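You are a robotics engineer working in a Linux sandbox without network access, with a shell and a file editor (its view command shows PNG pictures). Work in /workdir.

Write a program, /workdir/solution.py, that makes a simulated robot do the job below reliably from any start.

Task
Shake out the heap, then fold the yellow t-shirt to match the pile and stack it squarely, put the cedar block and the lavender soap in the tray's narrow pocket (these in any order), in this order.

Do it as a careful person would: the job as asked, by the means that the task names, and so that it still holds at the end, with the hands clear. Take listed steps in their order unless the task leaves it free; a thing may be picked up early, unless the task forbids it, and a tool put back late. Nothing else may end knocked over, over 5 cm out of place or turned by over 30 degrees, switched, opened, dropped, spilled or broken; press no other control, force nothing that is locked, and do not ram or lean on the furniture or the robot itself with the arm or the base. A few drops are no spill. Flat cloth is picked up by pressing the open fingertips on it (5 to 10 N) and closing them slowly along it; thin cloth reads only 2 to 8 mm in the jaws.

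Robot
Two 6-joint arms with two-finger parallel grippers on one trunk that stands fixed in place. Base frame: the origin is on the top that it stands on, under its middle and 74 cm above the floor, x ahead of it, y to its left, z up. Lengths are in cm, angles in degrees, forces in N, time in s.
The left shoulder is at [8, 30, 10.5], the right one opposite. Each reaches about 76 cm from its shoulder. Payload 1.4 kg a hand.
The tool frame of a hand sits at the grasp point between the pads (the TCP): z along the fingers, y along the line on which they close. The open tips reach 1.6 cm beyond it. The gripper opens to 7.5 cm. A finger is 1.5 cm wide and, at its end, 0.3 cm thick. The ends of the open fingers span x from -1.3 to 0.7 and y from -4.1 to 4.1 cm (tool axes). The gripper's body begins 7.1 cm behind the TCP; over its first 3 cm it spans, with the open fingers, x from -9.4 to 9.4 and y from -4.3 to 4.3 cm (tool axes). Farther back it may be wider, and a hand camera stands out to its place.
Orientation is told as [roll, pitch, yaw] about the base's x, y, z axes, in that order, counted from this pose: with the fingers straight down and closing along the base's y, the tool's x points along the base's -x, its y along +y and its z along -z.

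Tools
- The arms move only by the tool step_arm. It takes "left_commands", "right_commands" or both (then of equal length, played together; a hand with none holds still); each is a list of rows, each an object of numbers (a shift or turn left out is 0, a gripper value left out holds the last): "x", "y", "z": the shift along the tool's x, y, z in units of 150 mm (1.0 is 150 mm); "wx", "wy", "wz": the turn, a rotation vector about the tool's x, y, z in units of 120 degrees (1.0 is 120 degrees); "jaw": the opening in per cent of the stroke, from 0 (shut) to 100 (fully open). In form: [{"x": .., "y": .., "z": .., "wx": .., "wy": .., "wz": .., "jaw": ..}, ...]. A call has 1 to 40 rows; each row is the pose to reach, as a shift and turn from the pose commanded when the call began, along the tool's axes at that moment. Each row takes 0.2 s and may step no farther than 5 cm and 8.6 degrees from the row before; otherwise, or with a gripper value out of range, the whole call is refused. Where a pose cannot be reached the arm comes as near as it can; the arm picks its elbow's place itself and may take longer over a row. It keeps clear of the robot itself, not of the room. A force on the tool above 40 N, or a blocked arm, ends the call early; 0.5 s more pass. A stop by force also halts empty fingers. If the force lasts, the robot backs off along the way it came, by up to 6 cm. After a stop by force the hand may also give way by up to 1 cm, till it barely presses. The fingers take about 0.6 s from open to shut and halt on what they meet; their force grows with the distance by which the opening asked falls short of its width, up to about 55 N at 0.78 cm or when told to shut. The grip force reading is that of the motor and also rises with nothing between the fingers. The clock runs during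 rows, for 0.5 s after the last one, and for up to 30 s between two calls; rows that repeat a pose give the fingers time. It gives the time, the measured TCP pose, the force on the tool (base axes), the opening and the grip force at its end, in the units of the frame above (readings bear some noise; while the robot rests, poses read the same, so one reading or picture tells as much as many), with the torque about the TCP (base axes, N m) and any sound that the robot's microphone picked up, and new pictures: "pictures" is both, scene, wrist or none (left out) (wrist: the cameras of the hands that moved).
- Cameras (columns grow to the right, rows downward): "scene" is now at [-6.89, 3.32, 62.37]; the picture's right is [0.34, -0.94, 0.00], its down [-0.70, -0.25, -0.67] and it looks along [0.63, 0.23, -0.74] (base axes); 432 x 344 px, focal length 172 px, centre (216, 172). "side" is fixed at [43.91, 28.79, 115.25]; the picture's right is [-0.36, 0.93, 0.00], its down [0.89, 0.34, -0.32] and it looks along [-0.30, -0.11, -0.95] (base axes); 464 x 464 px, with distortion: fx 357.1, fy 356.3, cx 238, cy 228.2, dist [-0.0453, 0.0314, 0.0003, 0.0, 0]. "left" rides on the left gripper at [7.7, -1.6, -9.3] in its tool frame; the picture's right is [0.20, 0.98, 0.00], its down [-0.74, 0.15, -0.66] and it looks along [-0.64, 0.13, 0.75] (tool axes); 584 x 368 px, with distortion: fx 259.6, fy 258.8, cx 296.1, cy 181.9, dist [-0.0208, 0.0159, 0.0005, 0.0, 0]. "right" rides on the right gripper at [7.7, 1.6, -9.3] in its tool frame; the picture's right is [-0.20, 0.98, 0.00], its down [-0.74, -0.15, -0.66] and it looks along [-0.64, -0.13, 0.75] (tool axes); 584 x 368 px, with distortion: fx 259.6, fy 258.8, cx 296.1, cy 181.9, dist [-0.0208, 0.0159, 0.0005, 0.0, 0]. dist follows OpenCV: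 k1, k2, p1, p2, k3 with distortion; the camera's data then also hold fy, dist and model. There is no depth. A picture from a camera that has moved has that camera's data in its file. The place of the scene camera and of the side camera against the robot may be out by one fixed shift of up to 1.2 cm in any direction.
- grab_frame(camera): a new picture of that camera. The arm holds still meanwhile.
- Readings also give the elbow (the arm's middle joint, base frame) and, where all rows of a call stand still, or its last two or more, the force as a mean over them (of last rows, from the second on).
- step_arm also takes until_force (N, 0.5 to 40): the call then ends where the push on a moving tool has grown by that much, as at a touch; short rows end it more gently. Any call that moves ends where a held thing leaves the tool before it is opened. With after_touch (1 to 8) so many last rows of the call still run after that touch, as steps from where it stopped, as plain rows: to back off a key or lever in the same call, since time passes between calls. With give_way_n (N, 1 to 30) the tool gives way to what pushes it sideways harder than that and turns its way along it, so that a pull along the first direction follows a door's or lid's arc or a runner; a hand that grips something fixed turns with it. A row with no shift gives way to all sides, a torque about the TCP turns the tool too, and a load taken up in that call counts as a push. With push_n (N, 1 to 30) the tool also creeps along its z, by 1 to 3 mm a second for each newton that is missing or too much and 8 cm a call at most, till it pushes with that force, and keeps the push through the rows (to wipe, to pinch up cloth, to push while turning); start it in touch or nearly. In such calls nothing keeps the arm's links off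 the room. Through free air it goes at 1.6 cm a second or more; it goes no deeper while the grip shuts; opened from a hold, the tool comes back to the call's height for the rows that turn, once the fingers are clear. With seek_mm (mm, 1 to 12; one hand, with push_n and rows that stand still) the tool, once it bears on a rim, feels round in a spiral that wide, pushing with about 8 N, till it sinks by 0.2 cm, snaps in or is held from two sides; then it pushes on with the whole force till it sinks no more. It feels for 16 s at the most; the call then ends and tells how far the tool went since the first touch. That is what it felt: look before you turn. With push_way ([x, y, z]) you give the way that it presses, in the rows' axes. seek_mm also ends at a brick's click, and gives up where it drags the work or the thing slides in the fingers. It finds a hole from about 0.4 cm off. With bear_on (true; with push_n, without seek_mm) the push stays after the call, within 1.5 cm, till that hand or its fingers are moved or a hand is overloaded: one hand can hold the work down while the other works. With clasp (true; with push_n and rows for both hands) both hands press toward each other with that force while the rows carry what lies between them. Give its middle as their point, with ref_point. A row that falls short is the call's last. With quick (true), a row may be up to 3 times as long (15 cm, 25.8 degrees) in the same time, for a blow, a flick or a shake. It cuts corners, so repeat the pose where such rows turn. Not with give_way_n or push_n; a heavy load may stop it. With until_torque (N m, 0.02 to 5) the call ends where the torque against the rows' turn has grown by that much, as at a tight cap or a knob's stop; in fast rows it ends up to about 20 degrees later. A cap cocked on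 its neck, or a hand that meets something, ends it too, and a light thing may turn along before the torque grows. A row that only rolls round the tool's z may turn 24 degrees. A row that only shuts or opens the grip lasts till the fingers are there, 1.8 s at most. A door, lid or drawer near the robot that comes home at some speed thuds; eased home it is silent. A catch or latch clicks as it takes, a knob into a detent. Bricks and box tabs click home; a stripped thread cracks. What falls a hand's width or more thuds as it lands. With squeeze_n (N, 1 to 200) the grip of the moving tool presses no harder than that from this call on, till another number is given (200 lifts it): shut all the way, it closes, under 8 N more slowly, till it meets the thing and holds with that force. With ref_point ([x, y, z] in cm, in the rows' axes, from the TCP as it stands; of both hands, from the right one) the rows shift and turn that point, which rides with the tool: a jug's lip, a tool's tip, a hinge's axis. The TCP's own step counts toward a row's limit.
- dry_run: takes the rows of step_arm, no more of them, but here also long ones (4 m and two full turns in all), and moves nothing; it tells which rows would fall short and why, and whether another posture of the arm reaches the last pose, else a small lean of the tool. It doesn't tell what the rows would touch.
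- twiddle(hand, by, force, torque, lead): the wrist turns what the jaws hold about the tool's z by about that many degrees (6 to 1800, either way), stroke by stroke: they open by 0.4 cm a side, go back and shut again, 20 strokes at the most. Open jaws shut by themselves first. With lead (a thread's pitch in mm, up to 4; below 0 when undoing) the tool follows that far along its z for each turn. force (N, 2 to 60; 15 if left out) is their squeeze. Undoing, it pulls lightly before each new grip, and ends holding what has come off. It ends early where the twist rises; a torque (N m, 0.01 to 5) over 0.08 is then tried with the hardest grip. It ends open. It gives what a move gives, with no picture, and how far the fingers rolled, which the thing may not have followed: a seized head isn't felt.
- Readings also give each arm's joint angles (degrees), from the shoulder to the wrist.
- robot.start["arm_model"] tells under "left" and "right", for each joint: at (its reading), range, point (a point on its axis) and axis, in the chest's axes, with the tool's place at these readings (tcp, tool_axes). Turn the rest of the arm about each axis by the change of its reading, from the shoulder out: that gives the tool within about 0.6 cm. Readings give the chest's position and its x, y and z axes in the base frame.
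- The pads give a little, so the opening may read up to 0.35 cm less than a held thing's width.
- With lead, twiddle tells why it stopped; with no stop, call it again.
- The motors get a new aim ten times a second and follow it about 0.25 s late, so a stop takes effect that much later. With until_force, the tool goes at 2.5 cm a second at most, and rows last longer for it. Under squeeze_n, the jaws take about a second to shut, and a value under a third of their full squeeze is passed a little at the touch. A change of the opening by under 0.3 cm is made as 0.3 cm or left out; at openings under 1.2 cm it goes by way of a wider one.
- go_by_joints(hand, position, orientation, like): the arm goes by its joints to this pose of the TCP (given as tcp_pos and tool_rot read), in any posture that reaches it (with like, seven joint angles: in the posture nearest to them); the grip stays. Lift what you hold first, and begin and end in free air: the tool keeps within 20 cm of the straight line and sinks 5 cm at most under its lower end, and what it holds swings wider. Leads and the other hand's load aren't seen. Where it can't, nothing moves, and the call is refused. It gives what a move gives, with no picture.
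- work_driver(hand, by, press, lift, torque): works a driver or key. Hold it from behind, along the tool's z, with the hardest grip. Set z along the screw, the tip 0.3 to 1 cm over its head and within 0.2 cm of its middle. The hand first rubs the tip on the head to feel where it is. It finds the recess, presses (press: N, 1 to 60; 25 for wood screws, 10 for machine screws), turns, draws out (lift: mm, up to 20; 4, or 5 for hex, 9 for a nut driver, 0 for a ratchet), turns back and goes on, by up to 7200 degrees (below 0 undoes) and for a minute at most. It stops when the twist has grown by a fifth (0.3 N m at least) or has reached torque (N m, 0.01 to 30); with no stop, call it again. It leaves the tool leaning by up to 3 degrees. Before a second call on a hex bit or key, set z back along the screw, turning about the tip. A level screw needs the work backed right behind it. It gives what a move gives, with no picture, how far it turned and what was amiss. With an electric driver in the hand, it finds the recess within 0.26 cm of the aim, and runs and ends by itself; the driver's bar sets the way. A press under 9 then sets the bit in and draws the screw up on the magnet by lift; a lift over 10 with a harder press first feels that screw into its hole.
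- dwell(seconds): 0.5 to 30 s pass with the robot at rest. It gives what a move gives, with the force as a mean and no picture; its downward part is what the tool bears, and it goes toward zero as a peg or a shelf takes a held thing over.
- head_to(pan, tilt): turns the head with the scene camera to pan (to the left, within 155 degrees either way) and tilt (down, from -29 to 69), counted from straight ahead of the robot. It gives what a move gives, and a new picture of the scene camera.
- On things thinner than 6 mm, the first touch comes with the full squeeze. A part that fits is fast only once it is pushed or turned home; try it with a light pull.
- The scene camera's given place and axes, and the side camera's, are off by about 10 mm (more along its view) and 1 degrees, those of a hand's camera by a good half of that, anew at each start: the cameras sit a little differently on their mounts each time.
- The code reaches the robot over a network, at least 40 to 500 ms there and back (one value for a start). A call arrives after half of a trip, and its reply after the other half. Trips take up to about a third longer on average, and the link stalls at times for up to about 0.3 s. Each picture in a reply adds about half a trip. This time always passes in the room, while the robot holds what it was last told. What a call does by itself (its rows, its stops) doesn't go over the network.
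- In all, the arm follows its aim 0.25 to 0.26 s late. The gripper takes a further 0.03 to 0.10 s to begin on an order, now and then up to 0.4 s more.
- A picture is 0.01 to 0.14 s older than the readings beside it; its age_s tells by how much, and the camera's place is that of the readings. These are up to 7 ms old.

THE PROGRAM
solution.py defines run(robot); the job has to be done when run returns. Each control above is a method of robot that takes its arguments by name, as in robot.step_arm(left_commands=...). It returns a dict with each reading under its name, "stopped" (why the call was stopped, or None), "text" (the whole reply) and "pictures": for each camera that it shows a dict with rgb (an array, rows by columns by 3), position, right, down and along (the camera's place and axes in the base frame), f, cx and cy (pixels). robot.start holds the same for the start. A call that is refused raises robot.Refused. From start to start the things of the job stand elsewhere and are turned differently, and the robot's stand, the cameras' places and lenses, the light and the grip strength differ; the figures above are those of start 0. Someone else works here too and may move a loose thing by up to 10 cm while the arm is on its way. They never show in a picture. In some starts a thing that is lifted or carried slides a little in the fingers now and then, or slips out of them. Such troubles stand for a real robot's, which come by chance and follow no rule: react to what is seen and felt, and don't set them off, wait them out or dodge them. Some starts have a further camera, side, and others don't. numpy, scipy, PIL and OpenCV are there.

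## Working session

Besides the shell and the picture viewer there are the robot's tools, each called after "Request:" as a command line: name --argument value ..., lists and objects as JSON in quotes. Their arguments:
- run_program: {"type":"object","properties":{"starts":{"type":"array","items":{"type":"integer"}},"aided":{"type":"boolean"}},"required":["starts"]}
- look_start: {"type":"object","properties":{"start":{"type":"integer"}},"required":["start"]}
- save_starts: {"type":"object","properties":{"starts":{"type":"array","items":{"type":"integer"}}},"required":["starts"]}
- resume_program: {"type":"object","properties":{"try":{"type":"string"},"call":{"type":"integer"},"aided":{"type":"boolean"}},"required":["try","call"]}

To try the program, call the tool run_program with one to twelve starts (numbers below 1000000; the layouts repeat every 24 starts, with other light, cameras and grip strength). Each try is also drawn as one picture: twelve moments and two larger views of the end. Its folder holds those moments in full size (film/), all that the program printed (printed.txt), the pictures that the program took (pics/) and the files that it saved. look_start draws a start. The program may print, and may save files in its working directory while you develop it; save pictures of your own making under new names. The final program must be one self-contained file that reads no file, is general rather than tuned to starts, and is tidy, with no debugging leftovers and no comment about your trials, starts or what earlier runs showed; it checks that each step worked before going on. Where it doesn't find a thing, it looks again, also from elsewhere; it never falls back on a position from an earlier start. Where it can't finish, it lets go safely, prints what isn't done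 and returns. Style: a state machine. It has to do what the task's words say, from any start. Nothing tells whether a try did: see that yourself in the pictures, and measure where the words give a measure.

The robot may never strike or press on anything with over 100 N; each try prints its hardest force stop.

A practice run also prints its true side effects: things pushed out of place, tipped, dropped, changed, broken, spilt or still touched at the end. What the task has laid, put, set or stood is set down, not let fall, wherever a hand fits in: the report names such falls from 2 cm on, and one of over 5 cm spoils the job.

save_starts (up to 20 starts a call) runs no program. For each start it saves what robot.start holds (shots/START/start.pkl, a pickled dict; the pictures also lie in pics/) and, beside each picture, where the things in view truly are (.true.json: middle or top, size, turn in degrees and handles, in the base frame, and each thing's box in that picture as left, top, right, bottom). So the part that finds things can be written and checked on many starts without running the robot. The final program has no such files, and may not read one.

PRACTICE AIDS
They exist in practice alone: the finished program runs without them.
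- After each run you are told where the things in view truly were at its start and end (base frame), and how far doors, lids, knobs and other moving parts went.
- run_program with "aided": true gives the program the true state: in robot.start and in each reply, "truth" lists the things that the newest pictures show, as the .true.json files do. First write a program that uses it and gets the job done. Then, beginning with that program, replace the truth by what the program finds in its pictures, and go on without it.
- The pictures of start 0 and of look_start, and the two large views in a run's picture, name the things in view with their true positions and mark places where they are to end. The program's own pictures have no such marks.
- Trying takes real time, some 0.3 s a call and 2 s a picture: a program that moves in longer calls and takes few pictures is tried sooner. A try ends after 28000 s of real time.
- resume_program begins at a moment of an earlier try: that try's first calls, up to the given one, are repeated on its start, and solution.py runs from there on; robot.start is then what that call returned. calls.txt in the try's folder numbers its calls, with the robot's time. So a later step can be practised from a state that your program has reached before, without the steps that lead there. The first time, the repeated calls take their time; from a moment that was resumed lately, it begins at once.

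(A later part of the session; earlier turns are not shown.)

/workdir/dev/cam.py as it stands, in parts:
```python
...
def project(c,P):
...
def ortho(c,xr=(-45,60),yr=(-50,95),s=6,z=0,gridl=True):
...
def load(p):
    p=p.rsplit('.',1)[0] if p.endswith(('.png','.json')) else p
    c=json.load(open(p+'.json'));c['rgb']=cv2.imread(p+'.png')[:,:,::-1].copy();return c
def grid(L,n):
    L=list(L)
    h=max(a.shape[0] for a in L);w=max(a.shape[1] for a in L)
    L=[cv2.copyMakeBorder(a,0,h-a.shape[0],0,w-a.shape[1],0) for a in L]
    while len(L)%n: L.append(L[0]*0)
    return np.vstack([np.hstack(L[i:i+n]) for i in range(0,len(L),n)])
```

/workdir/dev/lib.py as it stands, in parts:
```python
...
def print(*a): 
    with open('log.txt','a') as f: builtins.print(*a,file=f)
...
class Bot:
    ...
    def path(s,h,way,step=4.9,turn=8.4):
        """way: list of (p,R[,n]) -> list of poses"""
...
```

Request:
run_program --starts '[13,37,61,85]' --aided true

```text
start 13: the program ran to its end; ended at 4 s after 18 calls; force stops 0; side effects: none; picture: runs/012_start13/film.png
truly, at the start (base frame, cm): yellow t-shirt middle [30.5, -0.4, 3.2], its own corners (two of the hem, then the upper outer ends) [[37.9, 2.6, 0.1], [31.3, -0.5, 0.1], [22.6, 7.4, 0.1], [38.2, -5.9, 0.1]], the middle of its top edge [21.9, -1.0, 0.5], 21% lying open; cedar block middle [37.9, -25.5, 1.0], turned 116.0 degrees; tray's narrow pocket top [16.3, 53.0, 0.4], turned 90.0 degrees; lavender soap middle [28.1, -23.2, 1.0], turned 97.0 degrees; folded t-shirt middle [33.9, 53.2, 3.6], turned 91.0 degrees; folded t-shirt middle [33.1, 53.1, 1.5], turned 89.0 degrees; drawer tray middle [30.5, 53.0, 1.3], turned 90.0 degrees
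truly, at the end (base frame, cm): yellow t-shirt middle [30.5, -0.4, 3.2], its own corners (two of the hem, then the upper outer ends) [[37.9, 2.6, 0.1], [31.3, -0.5, 0.1], [22.6, 7.4, 0.1], [38.2, -5.9, 0.1]], the middle of its top edge [21.9, -1.0, 0.5], 21% lying open; cedar block middle [37.9, -25.5, 1.0], turned 116.0 degrees; tray's narrow pocket top [16.3, 53.0, 0.4], turned 90.0 degrees; lavender soap middle [28.1, -23.2, 1.0], turned 97.0 degrees; folded t-shirt middle [33.9, 53.2, 3.6], turned 91.0 degrees; drawer tray middle [30.5, 53.0, 1.3], turned 90.0 degrees; folded t-shirt middle [33.1, 53.1, 1.5], turned 89.0 degrees

start 37: the program ran to its end; ended at 4 s after 18 calls; force stops 0; side effects: none; picture: runs/012_start37/film.png
truly, at the start (base frame, cm): yellow t-shirt middle [30.5, -0.4, 3.2], its own corners (two of the hem, then the upper outer ends) [[37.9, 2.6, 0.1], [31.3, -0.5, 0.1], [22.6, 7.4, 0.1], [38.2, -5.9, 0.1]], the middle of its top edge [21.9, -1.0, 0.5], 21% lying open; cedar block middle [37.9, -25.5, 1.0], turned 116.0 degrees; tray's narrow pocket top [16.3, 53.0, 0.4], turned 90.0 degrees; lavender soap middle [28.1, -23.2, 1.0], turned 97.0 degrees; folded t-shirt middle [33.9, 53.2, 3.6], turned 91.0 degrees; folded t-shirt middle [33.1, 53.1, 1.5], turned 89.0 degrees; drawer tray middle [30.5, 53.0, 1.3], turned 90.0 degrees
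truly, at the end (base frame, cm): yellow t-shirt middle [30.5, -0.4, 3.2], its own corners (two of the hem, then the upper outer ends) [[37.9, 2.6, 0.1], [31.3, -0.5, 0.1], [22.6, 7.4, 0.1], [38.2, -5.9, 0.1]], the middle of its top edge [21.9, -1.0, 0.5], 21% lying open; cedar block middle [37.9, -25.5, 1.0], turned 116.0 degrees; tray's narrow pocket top [16.3, 53.0, 0.4], turned 90.0 degrees; lavender soap middle [28.1, -23.2, 1.0], turned 97.0 degrees; folded t-shirt middle [33.9, 53.2, 3.6], turned 91.0 degrees; drawer tray middle [30.5, 53.0, 1.3], turned 90.0 degrees; folded t-shirt middle [33.1, 53.1, 1.5], turned 89.0 degrees

start 61: the program ran to its end; ended at 9 s after 18 calls; force stops 0; side effects: none; picture: runs/012_start61/film.png
truly, at the start (base frame, cm): yellow t-shirt middle [30.5, -0.4, 3.2], its own corners (two of the hem, then the upper outer ends) [[37.9, 2.6, 0.1], [31.3, -0.5, 0.1], [22.6, 7.4, 0.1], [38.2, -5.9, 0.1]], the middle of its top edge [21.9, -1.0, 0.5], 21% lying open; cedar block middle [37.9, -25.5, 1.0], turned 116.0 degrees; tray's narrow pocket top [16.3, 53.0, 0.4], turned 90.0 degrees; lavender soap middle [28.1, -23.2, 1.0], turned 97.0 degrees; folded t-shirt middle [33.9, 53.2, 3.6], turned 91.0 degrees; folded t-shirt middle [33.1, 53.1, 1.5], turned 89.0 degrees; drawer tray middle [30.5, 53.0, 1.3], turned 90.0 degrees
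truly, at the end (base frame, cm): yellow t-shirt middle [30.5, -0.4, 3.2], its own corners (two of the hem, then the upper outer ends) [[37.9, 2.6, 0.1], [31.3, -0.5, 0.1], [22.6, 7.4, 0.1], [38.2, -5.9, 0.1]], the middle of its top edge [21.9, -1.0, 0.5], 21% lying open; cedar block middle [37.9, -25.5, 1.0], turned 116.0 degrees; tray's narrow pocket top [16.3, 53.0, 0.4], turned 90.0 degrees; lavender soap middle [28.1, -23.2, 1.0], turned 97.0 degrees; drawer tray middle [30.5, 53.0, 1.3], turned 90.0 degrees; folded t-shirt middle [33.9, 53.2, 3.6], turned 91.0 degrees; folded t-shirt middle [33.1, 53.1, 1.5], turned 89.0 degrees

start 85: the program ran to its end; ended at 10 s after 18 calls; force stops 0; side effects: none; picture: runs/012_start85/film.png
truly, at the start (base frame, cm): yellow t-shirt middle [30.5, -0.4, 3.2], its own corners (two of the hem, then the upper outer ends) [[37.9, 2.6, 0.1], [31.3, -0.5, 0.1], [22.6, 7.4, 0.1], [38.2, -5.9, 0.1]], the middle of its top edge [21.9, -1.0, 0.5], 21% lying open; cedar block middle [37.9, -25.5, 1.0], turned 116.0 degrees; tray's narrow pocket top [16.3, 53.0, 0.4], turned 90.0 degrees; lavender soap middle [28.1, -23.2, 1.0], turned 97.0 degrees; folded t-shirt middle [33.9, 53.2, 3.6], turned 91.0 degrees; folded t-shirt middle [33.1, 53.1, 1.5], turned 89.0 degrees; drawer tray middle [30.5, 53.0, 1.3], turned 90.0 degrees
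truly, at the end (base frame, cm): yellow t-shirt middle [30.5, -0.4, 3.2], its own corners (two of the hem, then the upper outer ends) [[37.9, 2.6, 0.1], [31.3, -0.5, 0.1], [22.6, 7.4, 0.1], [38.2, -5.9, 0.1]], the middle of its top edge [21.9, -1.0, 0.5], 21% lying open; cedar block middle [37.9, -25.5, 1.0], turned 116.0 degrees; tray's narrow pocket top [16.3, 53.0, 0.4], turned 90.0 degrees; lavender soap middle [28.1, -23.2, 1.0], turned 97.0 degrees; drawer tray middle [30.5, 53.0, 1.3], turned 90.0 degrees; folded t-shirt middle [33.9, 53.2, 3.6], turned 91.0 degrees; folded t-shirt middle [33.1, 53.1, 1.5], turned 89.0 degrees
```

```bash
cd /workdir; cat runs/012*/log.txt | grep -v '^\[\|^   ' | cut -c1-600; head -c 1500 runs/012_start13/raw.txt
```

```text
near right tilt 0 yaw 0 f0:.......xBO f45:.......xB f90:xxxxxxxxBO f135:x.......O
near right tilt 0 yaw 45 f0:.....xxxB f45:.....xxxBO f90:......x.O f135:xxxxxxx.O
near right tilt 0 yaw 90 f0:...xxxxxO f45:x..xxxxxO f90:...xxxx.O f135:...xx...O
near right tilt 0 yaw 135 f0:xxxxxxxxO f45:xxxxxxxxO f90:xxxxxxxxO f135:....xx..O
near left tilt 0 yaw 0 f0:xxxxxx.xBO f45:xx......O f90:x.......O f135:x.......O
near left tilt 0 yaw 45 f0:xx......O f45:x.......O f90:x.......O f135:x.......O
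near left tilt 0 yaw 90 f0:.....xxxB f45:xx...xxxO f90:x....xxxO f135:x.......O
near left tilt 0 yaw 135 f0:....xxxxB f45:....xxxxB f90:x...xxxxBO f135:xx..xxx.O
near right tilt 25 yaw 0 f0:.......xB f45:.......xB f90:.......xB f135:x.......O
near right tilt 25 yaw 45 f0:......xxB f45:xx...xxxO f90:x.....xxO f135:x.......O
near right tilt 25 yaw 90 f0:xxxxxxxxO f45:xxxxxxxxO f90:xx.xxxx.O f135:x..xxx..O
near right tilt 25 yaw 135 f0:xxxxxxxxO f45:xxxxxxxxO f90:xxxxxxxxO f135:...xxxxxO
near left tilt 25 yaw 0 f0:xxx....xO f45:xx.....xO f90:x.......O f135:x.......O
near left tilt 25 yaw 45 f0:x.......O f45:xx......O f90:x.......O f135:x.......O
near left tilt 25 yaw 90 f0:x.....xxO f45:......xxB f90:x.....xxBO f135:xx......O
near left tilt 25 yaw 135 f0:.....xxxB f45:.....xxxB f90:.....xxxB f135:.....xxxBO
0 0 left hand would fall short: row 9 (row 9: the arm would meet the other arm; short by 0.5 cm and 0.0 degrees; another posture of the arm reaches the last pose)
right hand would fall short: row 9 (row 9: the arm would meet the robot's body; short by 1.7 cm and 0.0 degrees; no clear posture reaches the last pose from here)
0 45 right hand would fall short: row 9 (row 9: the arm would meet the robot's body; short by 1.8 cm and 0.0 degrees; no clear posture reaches the last pose from here)
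0 90 left hand would fall short: row 2, 3, 4, 5, 6, 7, 8, 9 (row 2: the arm would meet the other arm; short by 0.5 cm and 0.0 degrees; another posture of the arm reaches the last pose)
right hand would fall short: row 9 (row 9: the arm would meet the robot's body; short by 1.1 cm and 0.0 degrees; no clear posture reaches the last pose from here)
0 135 left hand would fall short: row 2 (row 2: the arm would meet the other arm; short by 1.2 cm and 0.0 degrees; another posture of the arm reaches the last pose)
right hand would fall short: row 2 (row 2: the arm would meet the other arm; short by 6.6 cm and 3.0 degrees; no clear posture reaches the last pose from here)
45 0 right hand would fall short: row 7, 8, 9 (row 7: the arm would meet the robot's body; short by 0.8 cm and 0.0 degrees; no clear posture reaches the last pose from here)
45 45 left hand would fall short: row 9 (row 9: the arm would meet the other arm; short by 0.6 cm and 0.0 degrees; another posture of the arm reaches the last 
```

```bash
cd /workdir
ls runs/009_start157/pics/*scene.png; cat dev/pics.py; python3 dev/pics.py 2 1.6 $(ls runs/009_start157/pics/*scene.png | sed -n '2p;5p;6p;7p')
```

```text
runs/009_start157/pics/000_scene.png
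runs/009_start157/pics/003_scene.png
runs/009_start157/pics/013_scene.png
runs/009_start157/pics/019_scene.png
runs/009_start157/pics/023_scene.png
runs/009_start157/pics/028_scene.png
runs/009_start157/pics/030_scene.png
runs/009_start157/pics/034_scene.png
runs/009_start157/pics/036_scene.png
import sys,glob
from cam import *
# pics.py ncols scale files...
n=int(sys.argv[1]);sc=float(sys.argv[2]);L=[]
for f in sys.argv[3:]:
    a=cv2.imread(f);a=cv2.resize(a,None,fx=sc,fy=sc,interpolation=cv2.INTER_AREA if sc<1 else cv2.INTER_CUBIC)
    p=f.split('/');cv2.putText(a,p[-3].replace('_start','/') +' '+p[-1][:-4] if len(p)>2 else f,(3,14),0,.45,(0,255,255),1);L.append(a)
cv2.imwrite('/workdir/out/a.png',grid(L,n))
```

View /workdir/out/a.png

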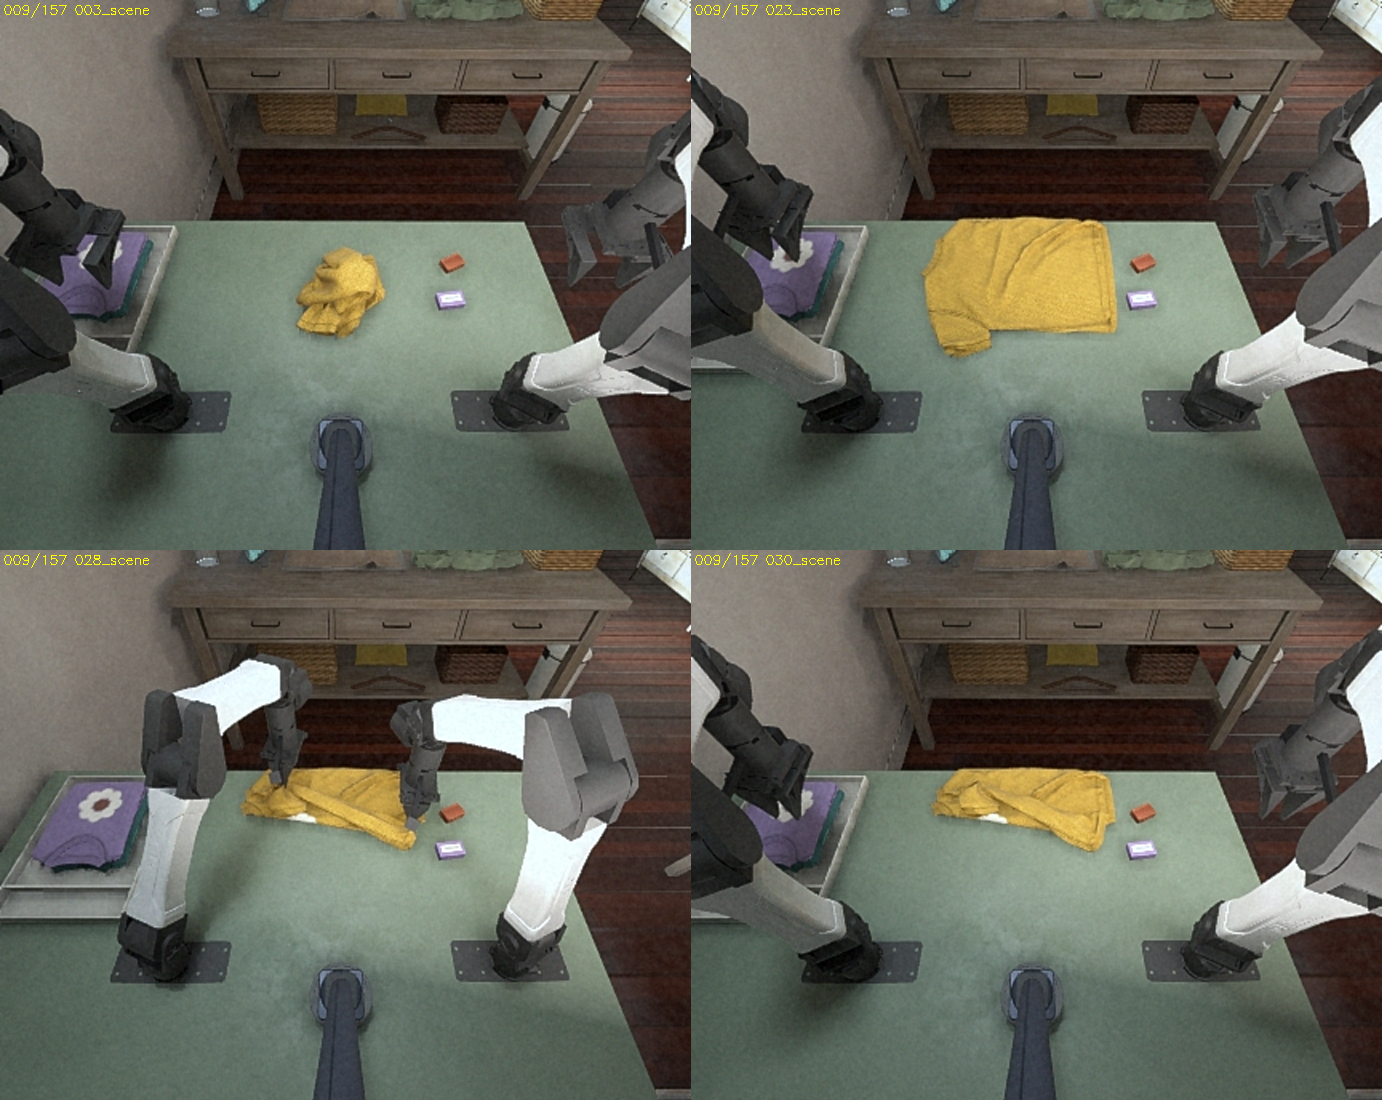

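```bash
cd /workdir/dev; python3 - <<'E'
from cam import *
import glob
L=[]
for s,n in((229,'024'),(229,'031'),(253,'024'),(253,'031')):
    f=glob.glob(f'/workdir/runs/009_start{s}/pics/{n}_side.png')[0]
    L.append(ortho(load(f),xr=(10,56),yr=(-24,30),s=12,gridl=True))
cv2.imwrite('/workdir/out/a.png',grid(L,2))
E
grep -h "shirt\|fold\|lay" ../runs/009_start229/log.txt | cut -c1-170 | sed -n '1,24p'; ls ../runs/009_start229/pics/*left.png
```

```text
      shirt [[37.9, 2.6, 0.1], [31.3, -0.5, 0.1], [22.6, 7.4, 0.1], [38.2, -5.9, 0.1]] neck [21.9, -1.0, 0.5] open 0.21 top 11.1
[8] step_arm lay t=24.2 real=269 
      shirt [[44.4, -18.3, 0.3], [47.4, 13.1, 1.1], [16.4, 19.7, 1.3], [18.4, -15.8, 2.5]] neck [24.1, 0.4, 0.2] open 0.68 top 4.5
      shirt [[44.4, -18.3, 0.3], [47.4, 13.1, 1.1], [16.4, 19.7, 1.3], [18.4, -15.8, 2.5]] neck [24.1, 0.4, 0.2] open 0.68 top 4.5
      shirt [[58.2, -18.1, 1.0], [57.1, -11.4, 30.9], [56.0, 21.0, 29.4], [56.9, 9.4, -14.3]] neck [61.0, 22.1, 6.7] open 0.14 top 30.9
[16] step_arm lay t=49.5 real=513 
      shirt [[48.1, -16.6, 0.7], [22.4, -14.7, 2.0], [15.4, 18.3, 1.2], [53.2, 13.3, -8.6]] neck [38.4, 25.0, 0.2] open 0.9 top 2.7
      shirt [[48.1, -16.6, 0.7], [22.4, -14.7, 2.0], [15.4, 18.3, 1.2], [53.2, 13.3, -8.6]] neck [38.4, 25.0, 0.2] open 0.9 top 2.7
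      shirt [[47.3, -17.2, 0.8], [24.2, -15.1, 1.5], [16.2, 18.8, 1.3], [53.4, 13.8, -7.6]] neck [37.3, 25.1, 0.2] open 0.89 top 2.5
[22] step_arm fold t=62.9 real=647 
      shirt [[47.3, -17.3, 0.7], [29.4, -13.9, 1.7], [40.8, 16.5, 1.9], [53.4, 13.8, -7.6]] neck [37.4, 25.2, 0.2] open 0.53 top 5.2
      shirt [[47.3, -17.3, 0.7], [29.4, -13.2, 1.7], [41.4, 16.9, 1.9], [53.4, 13.8, -7.6]] neck [37.4, 25.2, 0.2] open 0.53 top 4.2
      shirt [[47.3, -17.3, 0.7], [29.4, -13.2, 1.7], [41.4, 16.9, 1.9], [53.4, 13.8, -7.6]] neck [37.4, 25.2, 0.2] open 0.53 top 4.2
[28] step_arm fold t=73.0 real=686 
      shirt [[47.3, -17.3, 0.7], [29.4, -13.2, 1.7], [41.4, 16.9, 1.9], [53.4, 13.8, -7.6]] neck [37.4, 25.2, 0.2] open 0.53 top 4.2
      shirt [[47.3, -17.3, 0.7], [29.4, -13.2, 1.7], [41.4, 16.9, 1.9], [53.4, 13.8, -7.6]] neck [37.4, 25.2, 0.2] open 0.53 top 4.2
      shirt [[47.3, -17.3, 0.7], [29.4, -13.2, 1.7], [41.4, 16.9, 1.9], [53.4, 13.8, -7.6]] neck [37.4, 25.2, 0.2] open 0.53 top 4.2
../runs/009_start229/pics/000_left.png
../runs/009_start229/pics/026_left.png
```

View /workdir/out/a.png

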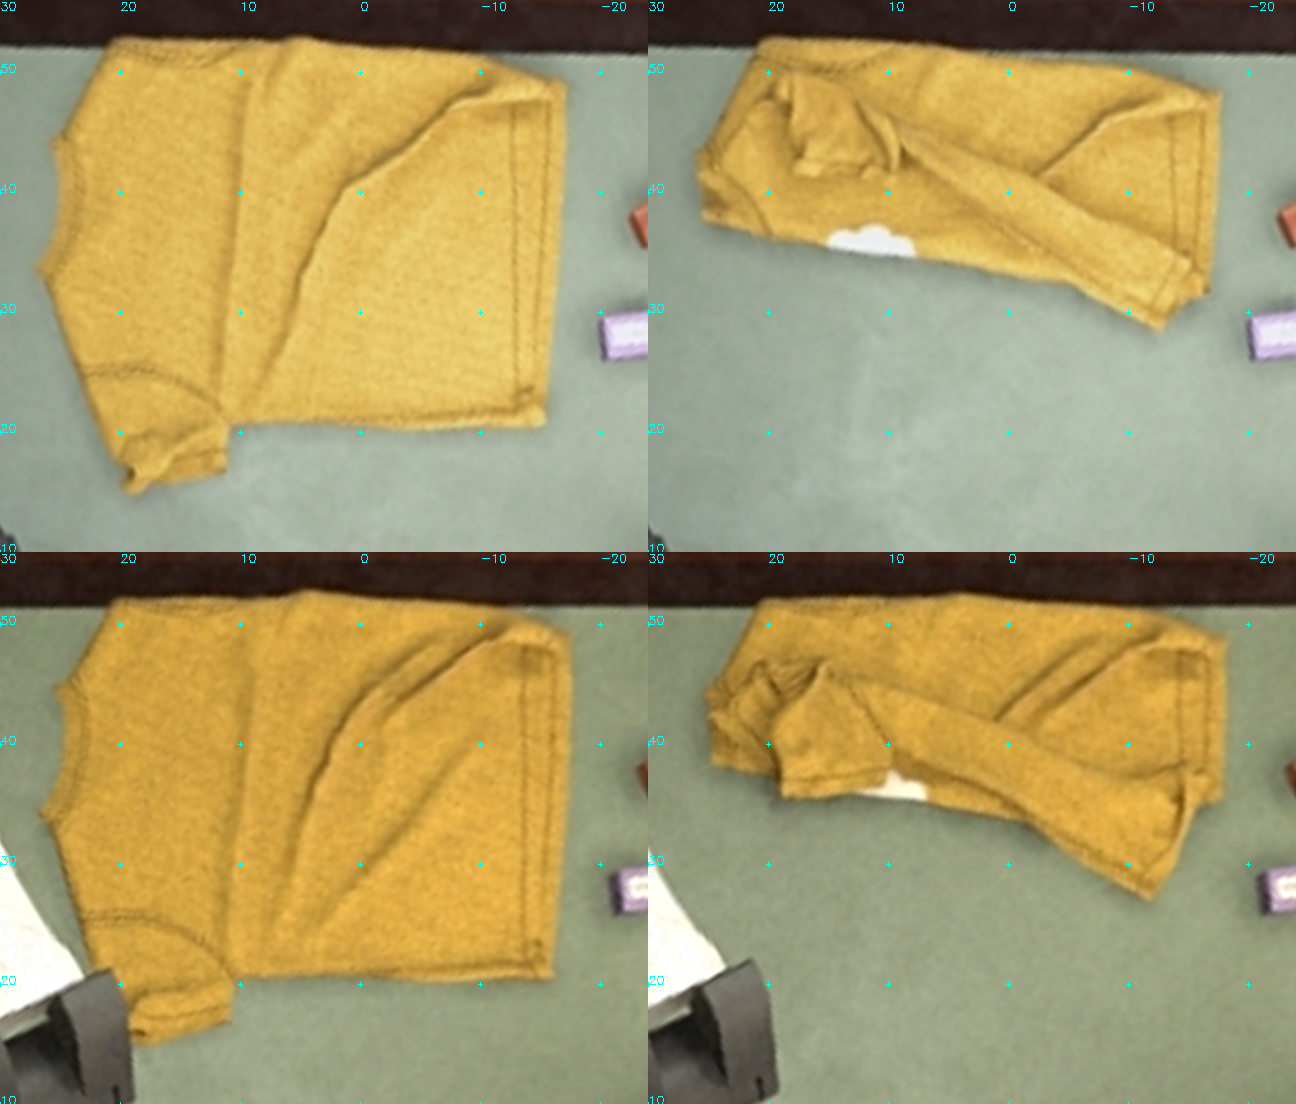

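```bash
cd /workdir; ls runs/009_start229/film runs/009_start229/pics | tr '\n' ' '; grep -A3 "^\[2[0-3]\]" runs/009_start229/log.txt | grep -v shirt | cut -c1-200; python3 - <<'E'
import sys; sys.path.insert(0,'dev')
from cam import *
import glob
L=[]
for s in (229,253):
    for c in ('left','right'): L.append(cv2.imread(glob.glob(f'runs/009_start{s}/pics/026_{c}.png')[0]))
for s in (229,253):
    a=cv2.imread(f'runs/009_start{s}/pics/028_scene.png')[90:215,120:320]; L.append(cv2.resize(a,(584,368),interpolation=cv2.INTER_CUBIC))
cv2.imwrite('out/a.png',grid(L,2))
E
```

```text
runs/009_start229/film: 00_0s.png 01_4s.png 02_21s.png 03_31s.png 04_33s.png 05_46s.png 06_52s.png 07_60s.png 08_63s.png 09_67s.png 10_77s.png 11_77s.png  runs/009_start229/pics: 000_left.json 000_left.png 000_right.json 000_right.png 000_scene.json 000_scene.png 000_side.json 000_side.png 003_scene.json 003_scene.png 013_scene.json 013_scene.png 014_side.json 014_side.png 019_scene.json 019_scene.png 023_scene.json 023_scene.png 024_side.json 024_side.png 026_left.json 026_left.png 026_right.json 026_right.png 028_scene.json 028_scene.png 030_scene.json 030_scene.png 031_side.json 031_side.png 034_scene.json 034_scene.png 036_scene.json 036_scene.png 037_side.json 037_side.png [20] step_arm over t=56.1 real=552 
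      l [21.13, 17.29, 4.47] [0.0, -0.5, -93.8] F [0.6, -0.9, 1.0] o 3.74 0.0 cmd [16.2 16.7  3.5]
      r [27.01, -12.74, 4.39] [0.0, -0.6, 85.1] F [0.0, -0.1, 2.3] o 3.74 0.1 cmd [ 23.2 -13.3   3.5]
[21] step_arm shut t=59.6 real=591 
      l [21.25, 17.26, 1.91] [0.2, -0.3, -94.0] F [-1.3, 0.5, 3.9] o 0.28 58.0 cmd [16.2 16.7  0.7]
      r [26.99, -12.85, 1.95] [-0.3, -0.3, 85.3] F [1.4, 2.3, 5.6] o 0.29 44.1 cmd [ 23.2 -13.3   0.7]
[22] step_arm fold t=62.9 real=647 
      l [46.43, 15.26, 4.71] [1.3, -0.1, -94.1] F [2.0, -1.2, 1.0] o 0.28 58.2 cmd [41.1 14.9  3.1]
      r [33.41, -13.27, 4.09] [-0.7, -0.4, 85.4] F [-0.1, -0.1, 1.4] o 0.29 43.7 cmd [ 29.8 -13.7   3.1]
[23] step_arm open t=65.2 real=673 
      l [46.14, 15.38, 11.93] [1.3, -0.4, -94.1] F [-4.8, 1.9, -1.2] o 3.37 0.0 cmd [41.1 14.9 11.1]
      r [33.23, -13.51, 11.09] [0.4, 0.6, 85.7] F [-1.5, -0.7, -2.2] o 3.38 0.1 cmd [ 29.8 -13.7  11.1]
[24] step_arm park t=67.3 real=677 
```

View /workdir/out/a.png

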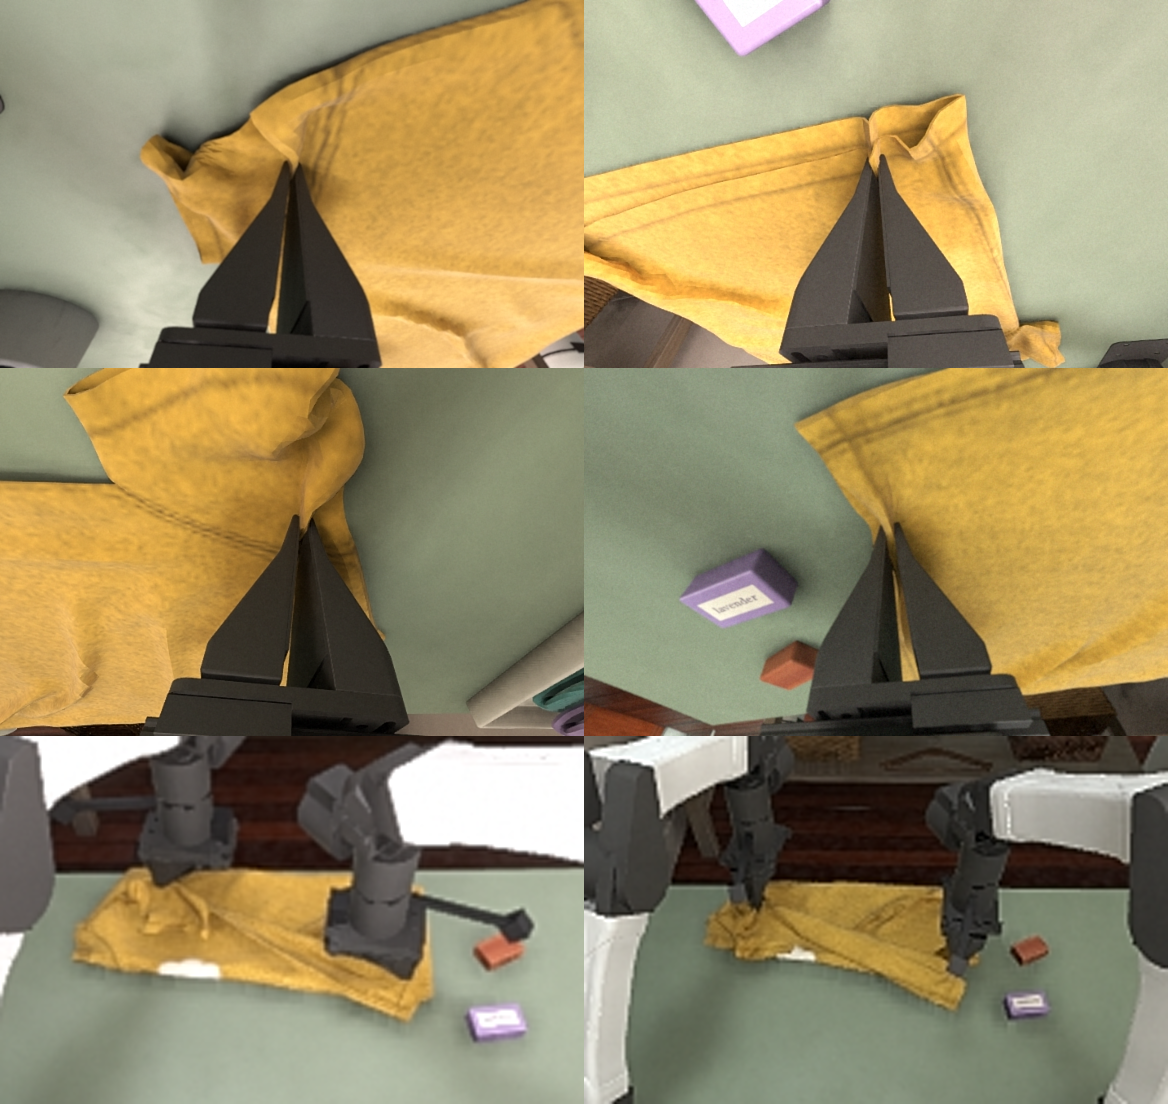

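```bash
cd /workdir
cd dev; python3 - <<'E'
from cam import *
L=[]
for s in (13,37,61,85,109,133):
    c=load(f'/workdir/runs/009_start{s}/pics/003_scene.png')
    L.append(ortho(c,xr=(-8,16),yr=(-44,44),s=7.5,gridl=True))
for i in (0,2,4,6,8,12):
    c=load(f'/workdir/shots/{i}/pics/000_side.png')
    L.append(ortho(c,xr=(-8,16),yr=(-44,44),s=7.5,gridl=True))
cv2.imwrite('/workdir/out/a.png',grid(L,2))
print(json.load(open('/workdir/runs/009_start13/pics/003_scene.json')))
E
```

```text
{'position': [-7.38, -0.01, 61.1], 'right': [-0.0015, -1.0, 0.0], 'down': [-0.8286, 0.0012, -0.5598], 'along': [0.5598, -0.0008, -0.8286], 'f': 212.2, 'cx': 216.0, 'cy': 172.0, 'age_s': 0.036}
```

View /workdir/out/a.png

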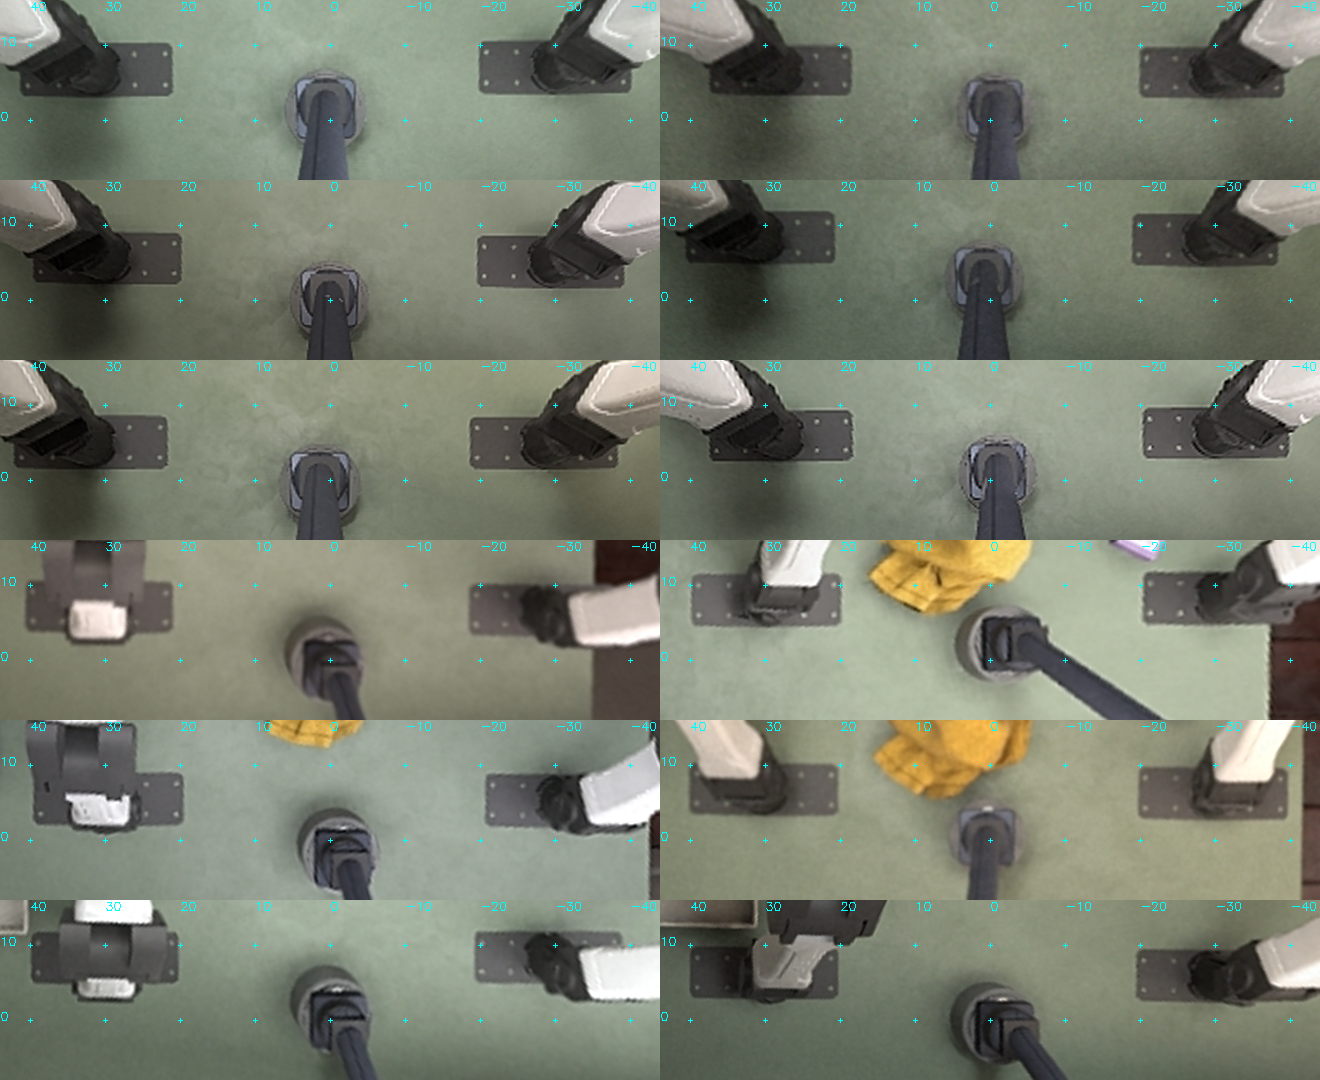

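```bash
cd /workdir/dev; python3 - <<'E'
from cam import *
np.set_printoptions(precision=2,suppress=True,linewidth=200)
def lc(im):
    a=np.log(cv2.GaussianBlur(im.astype(np.float32),(0,0),.7)+6); return np.dstack([a[...,0]-a[...,1],a[...,2]-a[...,1],a[...,1]])
S={}
for i in range(24):
    c=load(f'/workdir/shots/{i}/pics/000_scene.png'); T=json.load(open(f'/workdir/shots/{i}/pics/000_scene.true.json'))['things']
    L=lc(c['rgb'])
    X,Y=np.meshgrid(np.arange(7,34,.5),np.arange(-18,19,.5)); uv=project(c,np.stack([X,Y,0*X],-1)).reshape(-1,2).astype(int)
    ok=(uv[:,0]<432)&(uv[:,1]<344); v=L[uv[ok,1],uv[ok,0]]; v=v[v[:,0]<np.percentile(v[:,0],30)+.06]; t0=np.median(v,0)
    S.setdefault('table',[]).append(t0)
    for t in T:
        if 'box' not in t: continue
        l,tp,r,b=t['box']; d=(L[tp:b+1,l:r+1]-t0).reshape(-1,3); n=t['name']
        if n=='yellow t-shirt': d=d[d[:,1]<-.3]
        elif n=='cedar block': d=d[d[:,0]>.5]
        elif n=='lavender soap': d=d[(d[:,1]>.25)&(d[:,0]>.15)&(d[:,1]-d[:,0]>.06)]
        elif n=='folded t-shirt' and t['centre'][2]>2.5: d=d[(d[:,1]>.35)]
        else: continue
        if len(d)>5: S.setdefault(n,[]).append(np.r_[np.median(d,0),len(d)])
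for k,v in S.items():
    v=np.array(v); print(k,len(v),'min',v.min(0),'med',np.median(v,0),'max',v.max(0))
L=[ortho(load(f'/workdir/shots/{i}/pics/000_scene.png'),xr=(-10,65),yr=(-62,88),s=2.2,gridl=False) for i in range(24)]
cv2.imwrite('/workdir/out/a.png',grid(L,4))
E
```

```text
table 24 min [-0.23 -0.25  4.93] med [-0.05 -0.14  5.05] max [ 0.11 -0.04  5.29]
yellow t-shirt 24 min [   0.26   -0.62   -0.11 1170.  ] med [   0.29   -0.57   -0.05 1794.5 ] max [   0.31   -0.51    0.   3144.  ]
cedar block 24 min [ 0.56 -0.18 -0.57 64.  ] med [ 0.58 -0.15 -0.48 95.5 ] max [  0.61  -0.11  -0.39 181.  ]
lavender soap 24 min [ 0.17  0.3  -0.25 41.  ] med [ 0.19  0.33 -0.06 76.  ] max [  0.22   0.37   0.02 177.  ]
folded t-shirt 24 min [ 0.19  0.35 -0.7  15.  ] med [  0.23   0.38  -0.45 705.  ] max [   0.24    0.41   -0.28 1489.  ]
```

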